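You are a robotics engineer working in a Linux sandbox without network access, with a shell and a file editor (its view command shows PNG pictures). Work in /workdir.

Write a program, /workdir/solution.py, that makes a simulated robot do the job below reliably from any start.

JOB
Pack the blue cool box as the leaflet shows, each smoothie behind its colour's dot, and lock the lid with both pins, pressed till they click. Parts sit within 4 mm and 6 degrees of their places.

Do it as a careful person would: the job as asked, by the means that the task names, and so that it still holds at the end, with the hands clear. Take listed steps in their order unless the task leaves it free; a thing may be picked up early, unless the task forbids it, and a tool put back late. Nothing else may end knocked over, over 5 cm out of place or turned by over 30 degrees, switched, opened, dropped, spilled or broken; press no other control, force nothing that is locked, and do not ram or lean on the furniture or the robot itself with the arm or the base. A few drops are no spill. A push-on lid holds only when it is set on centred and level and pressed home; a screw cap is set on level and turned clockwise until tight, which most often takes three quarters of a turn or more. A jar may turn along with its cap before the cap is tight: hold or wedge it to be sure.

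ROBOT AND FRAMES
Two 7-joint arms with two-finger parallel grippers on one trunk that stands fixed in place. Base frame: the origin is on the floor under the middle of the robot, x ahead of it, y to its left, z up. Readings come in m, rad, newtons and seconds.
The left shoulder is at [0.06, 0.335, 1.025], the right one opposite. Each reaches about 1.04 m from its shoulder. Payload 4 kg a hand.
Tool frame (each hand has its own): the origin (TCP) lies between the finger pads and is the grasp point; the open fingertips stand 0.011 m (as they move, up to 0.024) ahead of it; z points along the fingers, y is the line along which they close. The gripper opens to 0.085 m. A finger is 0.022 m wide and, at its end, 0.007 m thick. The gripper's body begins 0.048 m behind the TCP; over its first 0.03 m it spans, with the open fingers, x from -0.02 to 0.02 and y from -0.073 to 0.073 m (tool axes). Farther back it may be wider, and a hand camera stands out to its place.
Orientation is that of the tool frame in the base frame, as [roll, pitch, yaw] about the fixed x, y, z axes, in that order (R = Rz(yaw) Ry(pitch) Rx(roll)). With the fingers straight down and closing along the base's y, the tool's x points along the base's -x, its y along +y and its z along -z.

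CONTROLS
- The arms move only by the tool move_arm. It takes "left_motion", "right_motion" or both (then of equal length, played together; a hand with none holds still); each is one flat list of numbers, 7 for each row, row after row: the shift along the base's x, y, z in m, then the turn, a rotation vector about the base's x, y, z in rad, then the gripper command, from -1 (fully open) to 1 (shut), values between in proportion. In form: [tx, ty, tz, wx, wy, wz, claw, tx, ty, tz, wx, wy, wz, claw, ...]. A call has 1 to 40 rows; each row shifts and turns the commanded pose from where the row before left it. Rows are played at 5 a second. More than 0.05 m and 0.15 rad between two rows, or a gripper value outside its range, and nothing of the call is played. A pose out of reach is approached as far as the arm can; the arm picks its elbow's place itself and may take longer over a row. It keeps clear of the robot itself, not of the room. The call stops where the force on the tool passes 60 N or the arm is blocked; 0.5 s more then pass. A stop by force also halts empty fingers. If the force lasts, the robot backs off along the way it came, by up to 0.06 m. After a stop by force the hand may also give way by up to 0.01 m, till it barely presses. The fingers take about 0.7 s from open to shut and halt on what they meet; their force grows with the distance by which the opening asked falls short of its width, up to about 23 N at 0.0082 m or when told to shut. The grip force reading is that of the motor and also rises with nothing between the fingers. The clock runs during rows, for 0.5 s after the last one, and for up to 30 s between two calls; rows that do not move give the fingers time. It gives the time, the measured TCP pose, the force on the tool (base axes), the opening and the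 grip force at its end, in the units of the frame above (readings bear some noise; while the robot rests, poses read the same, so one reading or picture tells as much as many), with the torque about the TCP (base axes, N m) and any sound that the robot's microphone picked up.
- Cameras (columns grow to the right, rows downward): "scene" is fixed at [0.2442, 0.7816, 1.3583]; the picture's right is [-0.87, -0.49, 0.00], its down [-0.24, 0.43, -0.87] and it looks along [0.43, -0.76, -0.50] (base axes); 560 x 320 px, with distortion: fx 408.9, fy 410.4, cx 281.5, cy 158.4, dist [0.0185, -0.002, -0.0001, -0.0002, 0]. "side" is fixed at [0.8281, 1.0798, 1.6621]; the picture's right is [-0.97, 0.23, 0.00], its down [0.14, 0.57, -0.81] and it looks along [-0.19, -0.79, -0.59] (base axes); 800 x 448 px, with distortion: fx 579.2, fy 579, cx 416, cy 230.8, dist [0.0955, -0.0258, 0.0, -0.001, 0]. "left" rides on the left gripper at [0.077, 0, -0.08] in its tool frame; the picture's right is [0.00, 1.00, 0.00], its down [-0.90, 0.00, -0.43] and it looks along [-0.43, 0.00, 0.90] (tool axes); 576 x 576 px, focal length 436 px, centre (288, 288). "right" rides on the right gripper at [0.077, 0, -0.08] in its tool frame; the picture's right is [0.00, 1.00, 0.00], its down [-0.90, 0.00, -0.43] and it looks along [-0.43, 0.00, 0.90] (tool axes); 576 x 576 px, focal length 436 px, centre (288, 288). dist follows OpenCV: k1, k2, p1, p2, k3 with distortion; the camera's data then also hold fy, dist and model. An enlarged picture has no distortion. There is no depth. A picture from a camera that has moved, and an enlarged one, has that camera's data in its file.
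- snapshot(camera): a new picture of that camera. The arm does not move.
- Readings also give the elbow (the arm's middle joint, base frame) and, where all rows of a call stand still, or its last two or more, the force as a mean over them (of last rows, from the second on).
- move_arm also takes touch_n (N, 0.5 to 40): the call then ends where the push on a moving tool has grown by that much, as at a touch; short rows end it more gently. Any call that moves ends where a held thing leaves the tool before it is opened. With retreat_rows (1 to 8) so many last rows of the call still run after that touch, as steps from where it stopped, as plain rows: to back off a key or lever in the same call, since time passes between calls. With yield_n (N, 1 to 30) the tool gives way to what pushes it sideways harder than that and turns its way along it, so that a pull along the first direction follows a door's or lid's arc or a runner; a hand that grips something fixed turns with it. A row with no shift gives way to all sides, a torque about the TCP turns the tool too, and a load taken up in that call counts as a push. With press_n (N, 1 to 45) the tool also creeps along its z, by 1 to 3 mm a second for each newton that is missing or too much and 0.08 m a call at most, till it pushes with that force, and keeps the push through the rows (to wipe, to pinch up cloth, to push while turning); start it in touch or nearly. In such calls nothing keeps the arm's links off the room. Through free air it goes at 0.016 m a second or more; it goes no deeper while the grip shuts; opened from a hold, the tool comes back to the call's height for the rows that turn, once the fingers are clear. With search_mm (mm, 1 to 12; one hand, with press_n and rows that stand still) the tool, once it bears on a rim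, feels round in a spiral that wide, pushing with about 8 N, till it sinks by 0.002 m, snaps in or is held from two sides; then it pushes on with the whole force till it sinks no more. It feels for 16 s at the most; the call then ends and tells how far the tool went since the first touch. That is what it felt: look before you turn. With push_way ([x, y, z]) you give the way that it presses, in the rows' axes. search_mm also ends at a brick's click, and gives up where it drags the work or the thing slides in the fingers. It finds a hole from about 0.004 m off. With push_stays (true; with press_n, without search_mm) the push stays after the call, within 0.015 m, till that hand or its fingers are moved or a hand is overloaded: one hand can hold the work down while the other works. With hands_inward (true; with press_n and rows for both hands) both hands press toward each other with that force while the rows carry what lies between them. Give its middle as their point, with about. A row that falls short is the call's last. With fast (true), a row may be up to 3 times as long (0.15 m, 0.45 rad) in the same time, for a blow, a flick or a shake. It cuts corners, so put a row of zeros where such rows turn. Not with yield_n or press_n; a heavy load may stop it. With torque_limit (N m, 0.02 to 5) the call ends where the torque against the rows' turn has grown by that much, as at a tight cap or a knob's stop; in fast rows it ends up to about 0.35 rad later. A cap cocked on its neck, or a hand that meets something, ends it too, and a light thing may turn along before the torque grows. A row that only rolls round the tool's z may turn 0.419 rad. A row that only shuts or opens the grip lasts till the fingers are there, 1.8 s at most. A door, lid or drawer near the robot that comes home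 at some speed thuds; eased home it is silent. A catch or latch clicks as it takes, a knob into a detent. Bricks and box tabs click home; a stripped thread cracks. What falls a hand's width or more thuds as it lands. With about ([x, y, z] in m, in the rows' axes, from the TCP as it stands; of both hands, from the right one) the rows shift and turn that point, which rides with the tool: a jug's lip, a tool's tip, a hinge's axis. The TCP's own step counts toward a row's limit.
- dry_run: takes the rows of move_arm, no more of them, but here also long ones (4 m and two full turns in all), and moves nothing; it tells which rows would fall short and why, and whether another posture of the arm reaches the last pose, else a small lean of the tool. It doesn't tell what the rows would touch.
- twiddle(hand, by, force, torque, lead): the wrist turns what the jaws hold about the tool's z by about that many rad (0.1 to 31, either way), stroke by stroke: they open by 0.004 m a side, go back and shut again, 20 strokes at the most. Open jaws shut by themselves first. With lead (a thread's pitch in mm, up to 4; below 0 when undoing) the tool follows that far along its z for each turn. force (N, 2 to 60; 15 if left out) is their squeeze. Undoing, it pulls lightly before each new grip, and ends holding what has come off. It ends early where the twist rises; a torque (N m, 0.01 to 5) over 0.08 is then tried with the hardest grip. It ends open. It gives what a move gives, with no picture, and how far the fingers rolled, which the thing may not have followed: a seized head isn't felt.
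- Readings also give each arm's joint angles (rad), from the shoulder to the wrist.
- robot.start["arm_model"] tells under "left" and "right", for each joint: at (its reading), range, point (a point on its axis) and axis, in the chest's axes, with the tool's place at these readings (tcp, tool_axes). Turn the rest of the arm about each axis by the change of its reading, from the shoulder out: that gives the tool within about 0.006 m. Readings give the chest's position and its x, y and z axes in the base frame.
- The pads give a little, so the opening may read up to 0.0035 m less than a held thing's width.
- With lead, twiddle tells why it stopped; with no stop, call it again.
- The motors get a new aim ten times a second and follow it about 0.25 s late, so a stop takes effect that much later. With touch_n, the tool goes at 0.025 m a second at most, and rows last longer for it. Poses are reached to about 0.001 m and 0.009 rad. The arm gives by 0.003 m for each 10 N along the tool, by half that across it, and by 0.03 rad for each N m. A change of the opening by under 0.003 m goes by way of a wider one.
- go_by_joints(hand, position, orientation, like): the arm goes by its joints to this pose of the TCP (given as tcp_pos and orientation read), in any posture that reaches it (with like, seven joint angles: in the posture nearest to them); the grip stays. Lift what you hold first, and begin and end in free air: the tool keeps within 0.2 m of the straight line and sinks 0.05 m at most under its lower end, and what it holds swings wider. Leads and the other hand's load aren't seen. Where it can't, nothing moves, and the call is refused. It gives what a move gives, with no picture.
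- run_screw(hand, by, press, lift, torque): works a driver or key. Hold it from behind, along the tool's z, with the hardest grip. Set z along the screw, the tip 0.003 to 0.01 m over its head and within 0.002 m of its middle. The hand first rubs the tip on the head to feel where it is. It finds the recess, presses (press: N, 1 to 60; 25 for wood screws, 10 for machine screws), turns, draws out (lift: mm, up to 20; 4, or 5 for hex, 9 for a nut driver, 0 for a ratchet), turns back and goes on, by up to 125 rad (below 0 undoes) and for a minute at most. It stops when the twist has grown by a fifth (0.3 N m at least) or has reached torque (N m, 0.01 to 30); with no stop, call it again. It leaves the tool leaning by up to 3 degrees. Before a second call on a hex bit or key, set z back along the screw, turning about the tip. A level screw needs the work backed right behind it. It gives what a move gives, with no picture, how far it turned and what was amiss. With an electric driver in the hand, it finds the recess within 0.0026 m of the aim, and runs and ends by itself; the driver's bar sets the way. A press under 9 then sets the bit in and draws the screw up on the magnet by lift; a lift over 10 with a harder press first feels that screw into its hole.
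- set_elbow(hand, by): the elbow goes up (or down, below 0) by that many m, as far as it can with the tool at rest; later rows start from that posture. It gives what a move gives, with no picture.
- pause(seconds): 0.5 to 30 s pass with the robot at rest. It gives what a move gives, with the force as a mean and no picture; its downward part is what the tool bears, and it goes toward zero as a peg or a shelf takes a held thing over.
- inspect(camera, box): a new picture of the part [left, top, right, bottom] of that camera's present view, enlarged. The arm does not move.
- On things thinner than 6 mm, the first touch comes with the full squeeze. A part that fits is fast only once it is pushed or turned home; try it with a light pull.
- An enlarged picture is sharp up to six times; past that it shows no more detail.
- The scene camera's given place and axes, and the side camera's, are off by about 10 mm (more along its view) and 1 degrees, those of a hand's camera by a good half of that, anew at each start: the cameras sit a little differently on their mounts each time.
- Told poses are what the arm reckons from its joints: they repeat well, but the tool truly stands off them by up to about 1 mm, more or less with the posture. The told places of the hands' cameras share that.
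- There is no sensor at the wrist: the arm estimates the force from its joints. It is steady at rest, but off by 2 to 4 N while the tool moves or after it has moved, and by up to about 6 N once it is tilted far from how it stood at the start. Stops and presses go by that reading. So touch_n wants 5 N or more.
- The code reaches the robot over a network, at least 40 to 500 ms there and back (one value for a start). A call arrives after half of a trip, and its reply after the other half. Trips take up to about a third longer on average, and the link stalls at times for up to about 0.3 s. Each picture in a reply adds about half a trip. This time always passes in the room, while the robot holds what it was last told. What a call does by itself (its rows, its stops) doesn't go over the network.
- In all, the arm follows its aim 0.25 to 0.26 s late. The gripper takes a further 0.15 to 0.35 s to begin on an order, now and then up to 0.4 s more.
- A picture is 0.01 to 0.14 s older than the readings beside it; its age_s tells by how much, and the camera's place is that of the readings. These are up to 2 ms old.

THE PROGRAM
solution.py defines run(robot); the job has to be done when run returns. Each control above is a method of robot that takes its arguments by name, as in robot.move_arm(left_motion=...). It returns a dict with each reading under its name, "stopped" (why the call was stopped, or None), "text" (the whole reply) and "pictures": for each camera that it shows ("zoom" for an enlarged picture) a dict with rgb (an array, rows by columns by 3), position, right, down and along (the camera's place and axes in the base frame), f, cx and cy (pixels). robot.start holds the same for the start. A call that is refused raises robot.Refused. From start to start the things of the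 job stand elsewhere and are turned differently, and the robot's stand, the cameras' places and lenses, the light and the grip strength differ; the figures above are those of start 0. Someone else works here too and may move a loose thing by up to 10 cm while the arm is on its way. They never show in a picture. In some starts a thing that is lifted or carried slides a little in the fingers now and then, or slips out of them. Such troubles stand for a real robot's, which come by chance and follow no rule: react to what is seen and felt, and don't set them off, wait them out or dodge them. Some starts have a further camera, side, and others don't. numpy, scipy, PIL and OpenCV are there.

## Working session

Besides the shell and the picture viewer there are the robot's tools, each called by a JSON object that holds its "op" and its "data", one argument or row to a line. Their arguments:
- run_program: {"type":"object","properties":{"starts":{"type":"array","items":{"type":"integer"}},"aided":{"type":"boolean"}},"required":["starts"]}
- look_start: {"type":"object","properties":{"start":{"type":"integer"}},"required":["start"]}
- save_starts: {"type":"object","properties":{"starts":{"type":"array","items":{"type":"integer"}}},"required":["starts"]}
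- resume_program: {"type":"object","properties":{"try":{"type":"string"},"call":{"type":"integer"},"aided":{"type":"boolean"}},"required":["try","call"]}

Start 0 reads:
time: 0.0
left_tcp_pos: [0.437, 0.1431, 1.0661]
left_orientation: [-3.141, 0.0, 3.14]
left_wrist_force: [0.0, 0.0, 0.0]
left_wrist_torque: [0.0, 0.0, 0.0]
left_finger_gap: 0.0852
left_gripper_force: 0.0
left_joint angles: [0.066, 0.316, -0.545, 1.464, 0.164, 1.407, 2.527]
left_elbow: [0.1879, 0.3281, 1.426]
right_tcp_pos: [0.3142, -0.5684, 1.0641]
right_orientation: [-3.142, 0.0, -3.141]
right_wrist_force: [0.0, 0.0, 0.0]
right_wrist_torque: [0.0, 0.0, 0.0]
right_finger_gap: 0.0852
right_gripper_force: 0.0
right_joint angles: [-0.656, 0.096, 0.112, 1.698, -0.01, 1.346, -2.37]
right_elbow: [0.089, -0.36, 1.4438]
chest position: [0.0003, -0.0001, 1.0249]
chest axes: [[1.0, -0.0004, 0.0], [0.0004, 1.0, 0.0], [0.0, 0.0, 1.0]]
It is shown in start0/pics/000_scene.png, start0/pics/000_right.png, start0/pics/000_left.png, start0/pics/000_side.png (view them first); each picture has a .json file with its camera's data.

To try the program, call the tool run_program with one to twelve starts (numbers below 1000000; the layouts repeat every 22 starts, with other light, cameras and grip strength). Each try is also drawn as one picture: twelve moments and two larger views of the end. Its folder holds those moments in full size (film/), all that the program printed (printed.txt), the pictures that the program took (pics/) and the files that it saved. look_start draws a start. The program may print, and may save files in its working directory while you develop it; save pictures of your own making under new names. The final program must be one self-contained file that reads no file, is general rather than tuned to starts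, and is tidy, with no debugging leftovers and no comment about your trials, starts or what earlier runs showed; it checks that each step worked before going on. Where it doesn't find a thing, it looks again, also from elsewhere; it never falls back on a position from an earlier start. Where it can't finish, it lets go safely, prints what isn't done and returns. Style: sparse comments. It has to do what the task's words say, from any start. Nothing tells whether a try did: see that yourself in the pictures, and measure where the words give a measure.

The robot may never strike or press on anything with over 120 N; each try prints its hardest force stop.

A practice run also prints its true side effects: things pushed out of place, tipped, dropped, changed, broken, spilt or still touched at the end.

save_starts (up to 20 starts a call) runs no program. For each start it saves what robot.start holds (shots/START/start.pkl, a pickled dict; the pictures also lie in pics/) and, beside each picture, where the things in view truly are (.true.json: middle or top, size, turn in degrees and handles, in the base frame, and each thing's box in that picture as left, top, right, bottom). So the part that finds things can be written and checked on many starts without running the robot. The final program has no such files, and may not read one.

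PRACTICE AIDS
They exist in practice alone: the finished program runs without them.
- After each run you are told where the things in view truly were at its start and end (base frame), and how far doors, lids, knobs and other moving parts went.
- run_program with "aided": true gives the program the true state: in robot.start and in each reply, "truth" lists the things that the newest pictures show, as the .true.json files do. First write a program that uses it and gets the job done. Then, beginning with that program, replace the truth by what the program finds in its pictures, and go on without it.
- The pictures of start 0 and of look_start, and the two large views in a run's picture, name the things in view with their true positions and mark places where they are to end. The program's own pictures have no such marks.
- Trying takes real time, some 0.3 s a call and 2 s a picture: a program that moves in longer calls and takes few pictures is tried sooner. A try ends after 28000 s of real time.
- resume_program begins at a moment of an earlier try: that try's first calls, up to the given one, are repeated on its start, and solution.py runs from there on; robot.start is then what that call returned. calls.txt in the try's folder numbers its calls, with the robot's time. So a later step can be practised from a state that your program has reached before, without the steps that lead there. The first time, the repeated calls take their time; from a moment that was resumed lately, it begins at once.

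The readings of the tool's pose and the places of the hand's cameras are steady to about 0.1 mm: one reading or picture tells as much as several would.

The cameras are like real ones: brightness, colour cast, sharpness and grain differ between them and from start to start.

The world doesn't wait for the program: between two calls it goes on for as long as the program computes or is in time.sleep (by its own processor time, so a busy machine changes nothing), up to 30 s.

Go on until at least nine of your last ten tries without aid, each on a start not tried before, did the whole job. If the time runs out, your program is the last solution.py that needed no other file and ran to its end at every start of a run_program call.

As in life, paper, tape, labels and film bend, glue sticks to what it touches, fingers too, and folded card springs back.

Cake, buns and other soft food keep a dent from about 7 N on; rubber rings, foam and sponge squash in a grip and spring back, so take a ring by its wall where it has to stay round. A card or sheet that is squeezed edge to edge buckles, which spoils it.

```bash
cd /workdir && ls -laR . | head -50 && cat start0/pics/*.json; nproc; free -g; python3 -c "import cv2, scipy, numpy; print(cv2.__version__, scipy.__version__, numpy.__version__)"
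```

```text
.:
total 16
drwxr-xr-x  4 agent agent 4096 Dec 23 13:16 .
drwxr-xr-x 22 root  root  4096 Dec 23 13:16 ..
drwxr-xr-x  2 agent agent 4096 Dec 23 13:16 pics
drwxr-xr-x  3 agent agent 4096 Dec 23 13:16 start0

./pics:
total 8
drwxr-xr-x 2 agent agent 4096 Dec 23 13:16 .
drwxr-xr-x 4 agent agent 4096 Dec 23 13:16 ..

./start0:
total 12
drwxr-xr-x 3 agent agent 4096 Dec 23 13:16 .
drwxr-xr-x 4 agent agent 4096 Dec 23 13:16 ..
drwxr-xr-x 2 agent agent 4096 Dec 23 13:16 pics

./start0/pics:
total 1456
drwxr-xr-x 2 agent agent   4096 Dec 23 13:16 .
drwxr-xr-x 3 agent agent   4096 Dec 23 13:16 ..
-rw-r--r-- 1 agent agent    194 Jan  1  1970 000_left.json
-rw-r--r-- 1 agent agent 392689 Jan  1  1970 000_left.png
-rw-r--r-- 1 agent agent    196 Jan  1  1970 000_right.json
-rw-r--r-- 1 agent agent 357044 Jan  1  1970 000_right.png
-rw-r--r-- 1 agent agent    277 Jan  1  1970 000_scene.json
-rw-r--r-- 1 agent agent 262895 Jan  1  1970 000_scene.png
-rw-r--r-- 1 agent agent    270 Jan  1  1970 000_side.json
-rw-r--r-- 1 agent agent 442881 Jan  1  1970 000_side.png
{"position": [0.3599, 0.1425, 1.1452], "right": [0.0019, 1.0, 0.0006], "down": [0.9019, -0.0019, 0.432], "along": [0.432, -0.0002, -0.9019], "f": 435.5, "cx": 288.0, "cy": 288.0, "age_s": 0.035}{"position": [0.2371, -0.5688, 1.1447], "right": [0.0011, 1.0, 0.0007], "down": [0.9017, -0.0012, 0.4323], "along": [0.4323, 0.0001, -0.9017], "f": 435.5, "cx": 288.0, "cy": 288.0, "age_s": 0.017}{"position": [0.2442, 0.7816, 1.3583], "right": [-0.8705, -0.4921, 0.0], "down": [-0.2448, 0.433, -0.8675], "along": [0.4269, -0.7552, -0.4974], "f": 408.9, "cx": 281.5, "cy": 158.4, "fy": 410.4, "dist": [0.0185, -0.002, -0.0001, -0.0002, 0], "model": "radial", "age_s": 0.083}{"position": [0.8281, 1.0798, 1.6621], "right": [-0.9732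, 0.23, 0.0], "down": [0.1358, 0.5747, -0.807], "along": [-0.1856, -0.7854, -0.5905], "f": 579.2, "cx": 416.0, "cy": 230.8, "fy": 579.0, "dist": [0.0955, -0.0258, 0.0, -0.001, 0], "model": "radial", "age_s": 0.058}2
               total        used        free      shared  buff/cache   available
Mem:               3           0           3           0           0           3
Swap:              0           0           0
4.12.0 1.16.1 2.3.5
```

View /workdir/start0/pics/000_scene.png

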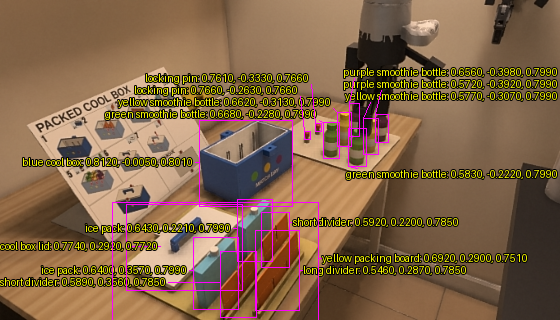

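View /workdir/start0/pics/000_side.png

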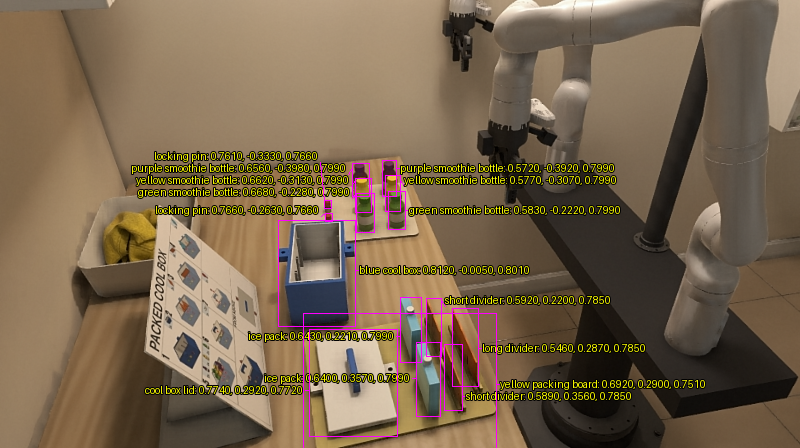

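View /workdir/start0/pics/000_left.png

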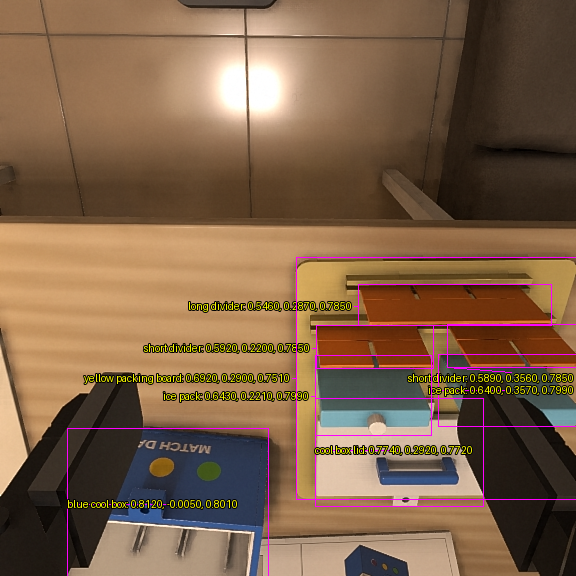

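View /workdir/start0/pics/000_right.png

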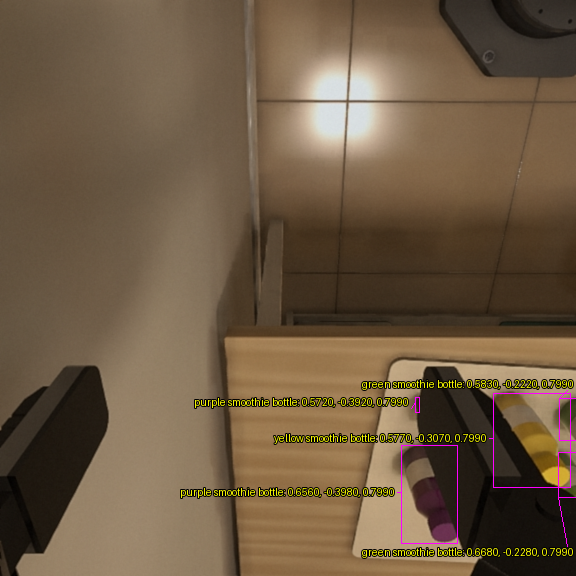

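{"op": "save_starts", "data": {
  "starts": [0,1,2,3,4,5,6,7,8,9,10,11,12,13,14,15,16,17,18,19]
}}

```text
shots/0: start.pkl, pics/000_scene.true.json, pics/000_right.true.json, pics/000_left.true.json, pics/000_side.true.json
shots/1: start.pkl, pics/000_scene.true.json, pics/000_right.true.json, pics/000_left.true.json, pics/000_side.true.json
shots/2: start.pkl, pics/000_scene.true.json, pics/000_right.true.json, pics/000_left.true.json, pics/000_side.true.json
shots/3: start.pkl, pics/000_scene.true.json, pics/000_right.true.json, pics/000_left.true.json, pics/000_side.true.json
shots/4: start.pkl, pics/000_scene.true.json, pics/000_right.true.json, pics/000_left.true.json, pics/000_side.true.json
shots/5: start.pkl, pics/000_scene.true.json, pics/000_right.true.json, pics/000_left.true.json, pics/000_side.true.json
shots/6: start.pkl, pics/000_scene.true.json, pics/000_right.true.json, pics/000_left.true.json, pics/000_side.true.json
shots/7: start.pkl, pics/000_scene.true.json, pics/000_right.true.json, pics/000_left.true.json, pics/000_side.true.json
shots/8: start.pkl, pics/000_scene.true.json, pics/000_right.true.json, pics/000_left.true.json, pics/000_side.true.json
shots/9: start.pkl, pics/000_scene.true.json, pics/000_right.true.json, pics/000_left.true.json, pics/000_side.true.json
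shots/10: start.pkl, pics/000_scene.true.json, pics/000_right.true.json, pics/000_left.true.json, pics/000_side.true.json
shots/11: start.pkl, pics/000_scene.true.json, pics/000_right.true.json, pics/000_left.true.json, pics/000_side.true.json
shots/12: start.pkl, pics/000_scene.true.json, pics/000_right.true.json, pics/000_left.true.json, pics/000_side.true.json
shots/13: start.pkl, pics/000_scene.true.json, pics/000_right.true.json, pics/000_left.true.json, pics/000_side.true.json
shots/14: start.pkl, pics/000_scene.true.json, pics/000_right.true.json, pics/000_left.true.json, pics/000_side.true.json
shots/15: start.pkl, pics/000_scene.true.json, pics/000_right.true.json, pics/000_left.true.json, pics/000_side.true.json
shots/16: start.pkl, pics/000_scene.true.json, pics/000_right.true.json, pics/000_left.true.json, pics/000_side.true.json
shots/17: start.pkl, pics/000_scene.true.json, pics/000_right.true.json, pics/000_left.true.json, pics/000_side.true.json
shots/18: start.pkl, pics/000_scene.true.json, pics/000_right.true.json, pics/000_left.true.json, pics/000_side.true.json
shots/19: start.pkl, pics/000_scene.true.json, pics/000_right.true.json, pics/000_left.true.json, pics/000_side.true.json
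```

```bash
cd /workdir && ls shots/0 shots/0/pics; cat shots/0/pics/000_side.true.json; python3 -c "
import pickle
s=pickle.load(open('shots/0/start.pkl','rb'))
for k,v in s.items():
    if k=='pictures':
        for c,p in v.items(): print(c,{a:(b if a!='rgb' else b.shape) for a,b in p.items()})
    else: print(k,v)
"
```

```text
shots/0:
pics
start.pkl

shots/0/pics:
000_left.json
000_left.png
000_left.true.json
000_right.json
000_right.png
000_right.true.json
000_scene.json
000_scene.png
000_scene.true.json
000_side.json
000_side.png
000_side.true.json
{"time_s": 0.0, "things": [{"name": "blue cool box", "centre": [0.812, -0.005, 0.801], "size": [0.232, 0.17, 0.122], "yaw": -96.0, "tilt": 0, "foot_top_z": [0.74, 0.862], "box": [278, 220, 355, 326]}, {"name": "short divider", "centre": [0.589, 0.356, 0.785], "size": [0.103, 0.003, 0.075], "yaw": -89.0, "tilt": 3, "foot_top_z": [0.748, 0.823], "box": [444, 344, 462, 410]}, {"name": "short divider", "centre": [0.592, 0.22, 0.785], "size": [0.103, 0.003, 0.075], "yaw": -89.0, "tilt": 3, "foot_top_z": [0.748, 0.823], "box": [426, 298, 441, 356]}, {"name": "long divider", "centre": [0.546, 0.287, 0.785], "size": [0.155, 0.003, 0.075], "yaw": -89.0, "tilt": 3, "foot_top_z": [0.748, 0.823], "box": [452, 308, 478, 386]}, {"name": "ice pack", "centre": [0.64, 0.357, 0.799], "size": [0.02, 0.101, 0.102], "yaw": 1.0, "tilt": 0, "foot_top_z": [0.748, 0.85], "box": [416, 342, 440, 416]}, {"name": "ice pack", "centre": [0.643, 0.221, 0.799], "size": [0.02, 0.101, 0.102], "yaw": 1.0, "tilt": 0, "foot_top_z": [0.748, 0.85], "box": [400, 297, 421, 362]}, {"name": "green smoothie bottle", "centre": [0.583, -0.222, 0.799], "size": [0.044, 0.044, 0.102], "yaw": -94.0, "tilt": 0, "foot_top_z": [0.748, 0.85], "box": [388, 191, 405, 229]},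 {"name": "green smoothie bottle", "centre": [0.668, -0.228, 0.799], "size": [0.044, 0.044, 0.102], "yaw": -94.0, "tilt": 0, "foot_top_z": [0.748, 0.85], "box": [356, 193, 374, 232]}, {"name": "yellow smoothie bottle", "centre": [0.577, -0.307, 0.799], "size": [0.044, 0.044, 0.102], "yaw": -94.0, "tilt": 0, "foot_top_z": [0.748, 0.85], "box": [385, 175, 400, 211]}, {"name": "yellow smoothie bottle", "centre": [0.662, -0.313, 0.799], "size": [0.044, 0.044, 0.102], "yaw": -94.0, "tilt": 0, "foot_top_z": [0.748, 0.85], "box": [355, 178, 371, 212]}, {"name": "purple smoothie bottle", "centre": [0.572, -0.392, 0.799], "size": [0.044, 0.044, 0.102], "yaw": -94.0, "tilt": 0, "foot_top_z": [0.748, 0.85], "box": [382, 160, 396, 196]}, {"name": "purple smoothie bottle", "centre": [0.656, -0.398, 0.799], "size": [0.044, 0.044, 0.102], "yaw": -94.0, "tilt": 0, "foot_top_z": [0.748, 0.85], "box": [352, 163, 369, 196]}, {"name": "cool box lid", "centre": [0.774, 0.292, 0.772], "size": [0.232, 0.17, 0.048], "yaw": -89.0, "tilt": 0, "foot_top_z": [0.748, 0.796], "box": [309, 329, 397, 436]}, {"name": "locking pin", "centre": [0.766, -0.263, 0.766], "size": [0.018, 0.018, 0.036], "yaw": -94.0, "tilt": 0, "foot_top_z": [0.748, 0.784], "box": [325, 213, 332, 221]}, {"name": "locking pin", "centre": [0.761, -0.333, 0.766], "size": [0.018, 0.018, 0.036], "yaw": -94.0, "tilt": 0, "foot_top_z": [0.748, 0.784], "box": [324, 200, 331, 208]}, {"name": "yellow packing board", "centre": [0.692, 0.29, 0.751], "size": [0.28, 0.34, 0.022], "yaw": -89.0, "tilt": 0, "foot_top_z": [0.74, 0.762], "box": [303, 313, 496, 453]}]}stopped None
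text time: 0.0
left_tcp_pos: [0.437, 0.1431, 1.0661]
left_orientation: [-3.141, 0.0, 3.14]
left_wrist_force: [0.0, 0.0, 0.0]
left_wrist_torque: [0.0, 0.0, 0.0]
left_finger_gap: 0.0852
left_gripper_force: 0.0
left_joint angles: [0.066, 0.316, -0.545, 1.464, 0.164, 1.407, 2.527]
left_elbow: [0.1879, 0.3281, 1.426]
right_tcp_pos: [0.3142, -0.5684, 1.0641]
right_orientation: [-3.142, 0.0, -3.141]
right_wrist_force: [0.0, 0.0, 0.0]
right_wrist_torque: [0.0, 0.0, 0.0]
right_finger_gap: 0.0852
right_gripper_force: 0.0
right_joint angles: [-0.656, 0.096, 0.112, 1.698, -0.01, 1.346, -2.37]
right_elbow: [0.089, -0.36, 1.4438]
chest position: [0.0003, -0.0001, 1.0249]
chest axes: [[1.0, -0.0004, 0.0], [0.0004, 1.0, 0.0], [0.0, 0.0, 1.0]]
time 0.0
left_tcp_pos [0.437, 0.1431, 1.0661]
left_orientation [-3.141, 0.0, 3.14]
left_wrist_force [0.0, 0.0, 0.0]
left_wrist_torque [0.0, 0.0, 0.0]
left_finger_gap 0.0852
left_gripper_force 0.0
left_joint angles [0.066, 0.316, -0.545, 1.464, 0.164, 1.407, 2.527]
left_elbow [0.1879, 0.3281, 1.426]
right_tcp_pos [0.3142, -0.5684, 1.0641]
right_orientation [-3.142, 0.0, -3.141]
right_wrist_force [0.0, 0.0, 0.0]
right_wrist_torque [0.0, 0.0, 0.0]
right_finger_gap 0.0852
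right_gripper_force 0.0
right_joint angles [-0.656, 0.096, 0.112, 1.698, -0.01, 1.346, -2.37]
right_elbow [0.089, -0.36, 1.4438]
chest position [0.0003, -0.0001, 1.0249]
chest axes [[1.0, -0.0004, 0.0], [0.0004, 1.0, 0.0], [0.0, 0.0, 1.0]]
scene {'position': array([0.2442, 0.7816, 1.3583]), 'right': array([-0.8705, -0.4921,  0.    ]), 'down': array([-0.2448,  0.433 , -0.8675]), 'along': array([ 0.4269, -0.7552, -0.4974]), 'f': 408.9, 'cx': 281.5, 'cy': 158.4, 'fy': 410.4, 'dist': array([ 0.0185, -0.002 , -0.0001, -0.0002,  0.    ]), 'model': 'radial', 'age_s': 0.083, 'rgb': (320, 560, 3)}
right {'position': array([ 0.2371, -0.5688,  1.1447]), 'right': array([1.1e-03, 1.0e+00, 7.0e-04]), 'down': array([ 0.9017, -0.0012,  0.4323]), 'along': array([ 4.323e-01,  1.000e-04, -9.017e-01]), 'f': 435.5, 'cx': 288.0, 'cy': 288.0, 'age_s': 0.017, 'rgb': (576, 576, 3)}
left {'position': array([0.3599, 0.1425, 1.1452]), 'right': array([1.9e-03, 1.0e+00, 6.0e-04]), 'down': array([ 0.9019, -0.0019,  0.432 ]), 'along': array([ 4.320e-01, -2.000e-04, -9.019e-01]), 'f': 435.5, 'cx': 288.0, 'cy': 288.0, 'age_s': 0.035, 'rgb': (576, 576, 3)}
side {'position': array([0.8281, 1.0798, 1.6621]), 'right': array([-0.9732,  0.23  ,  0.    ]), 'down': array([ 0.1358,  0.5747, -0.807 ]), 'along': array([-0.1856, -0.7854, -0.5905]), 'f': 579.2, 'cx': 416.0, 'cy': 230.8, 'fy': 579.0, 'dist': array([ 0.0955, -0.0258,  0.    , -0.001 ,  0.    ]), 'model': 'radial', 'age_s': 0.058, 'rgb': (448, 800, 3)}
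arm_model {'left': {'at': [0.06615, 0.31521, -0.54489, 1.46485, 0.16336, 1.40674, 2.52689], 'range': [[-3.05433, 3.05433], [-2.19911, 2.19911], [-3.05433, 3.05433], [0.03491, 2.53073], [-3.05433, 3.05433], [-2.04204, 2.04204], [-3.05433, 3.05433]], 'point': [[0.06, 0.33, -0.1284], [0.0604, 0.3354, 0.0], [0.1259, 0.3374, 0.2], [0.1874, 0.3279, 0.4011], [0.3518, 0.2039, 0.3681], [0.437, 0.1434, 0.3508], [0.4369, 0.1432, 0.1833]], 'axis': [[0.0, 0.0, -1.0], [0.066, 0.9978, 0.0], [0.3093, -0.0205, 0.9507], [0.5482, 0.8208, -0.1607], [0.8054, -0.5698, -0.1632], [0.5775, 0.8164, -0.0002], [0.0, -0.0003, -1.0]], 'slides': [False, False, False, False, False, False, False], 'tcp': [0.4369, 0.1432, 0.0413], 'tool_axes': [[-1.0, 0.001, 0.0], [0.001, 1.0, -0.0003], [0.0, -0.0003, -1.0]]}, 'right': {'at': [-0.65659, 0.09669, 0.11222, 1.69908, -0.01134, 1.34565, -2.37086], 'range': [[-3.05433, 3.05433], [-2.19911, 2.19911], [-3.05433, 3.05433], [0.03491, 2.53073], [-3.05433, 3.05433], [-2.04204, 2.04204], [-3.05433, 3.05433]], 'point': [[0.06, -0.33, -0.1284], [0.0567, -0.3343, 0.0], [0.0689, -0.3517, 0.2094], [0.0895, -0.3595, 0.4187], [0.2397, -0.4965, 0.3723], [0.3139, -0.5684, 0.3487], [0.3141, -0.5683, 0.1812]], 'axis': [[0.0, 0.0, 1.0], [0.6105, 0.792, 0.0], [-0.0765, 0.059, -0.9953], [0.6949, 0.719, -0.0108], [-0.6994, 0.6792, 0.2225], [0.6967, 0.7173, 0.0002], [-0.0007, 0.0003, 1.0]], 'slides': [False, False, False, False, False, False, False], 'tcp': [0.3142, -0.5683, 0.0392], 'tool_axes': [[-1.0, 0.0002, -0.0007], [0.0002, 1.0, -0.0003], [0.0007, -0.0003, -1.0]]}}
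```

{"op": "save_starts", "data": {
  "starts": [20,21,22,23,24,25]
}}

```text
shots/20: start.pkl, pics/000_scene.true.json, pics/000_right.true.json, pics/000_left.true.json, pics/000_side.true.json
shots/21: start.pkl, pics/000_scene.true.json, pics/000_right.true.json, pics/000_left.true.json, pics/000_side.true.json
shots/22: start.pkl, pics/000_scene.true.json, pics/000_right.true.json, pics/000_left.true.json, pics/000_side.true.json
shots/23: start.pkl, pics/000_scene.true.json, pics/000_right.true.json, pics/000_left.true.json, pics/000_side.true.json
shots/24: start.pkl, pics/000_scene.true.json, pics/000_right.true.json, pics/000_left.true.json, pics/000_side.true.json
shots/25: start.pkl, pics/000_scene.true.json, pics/000_right.true.json, pics/000_left.true.json, pics/000_side.true.json
```

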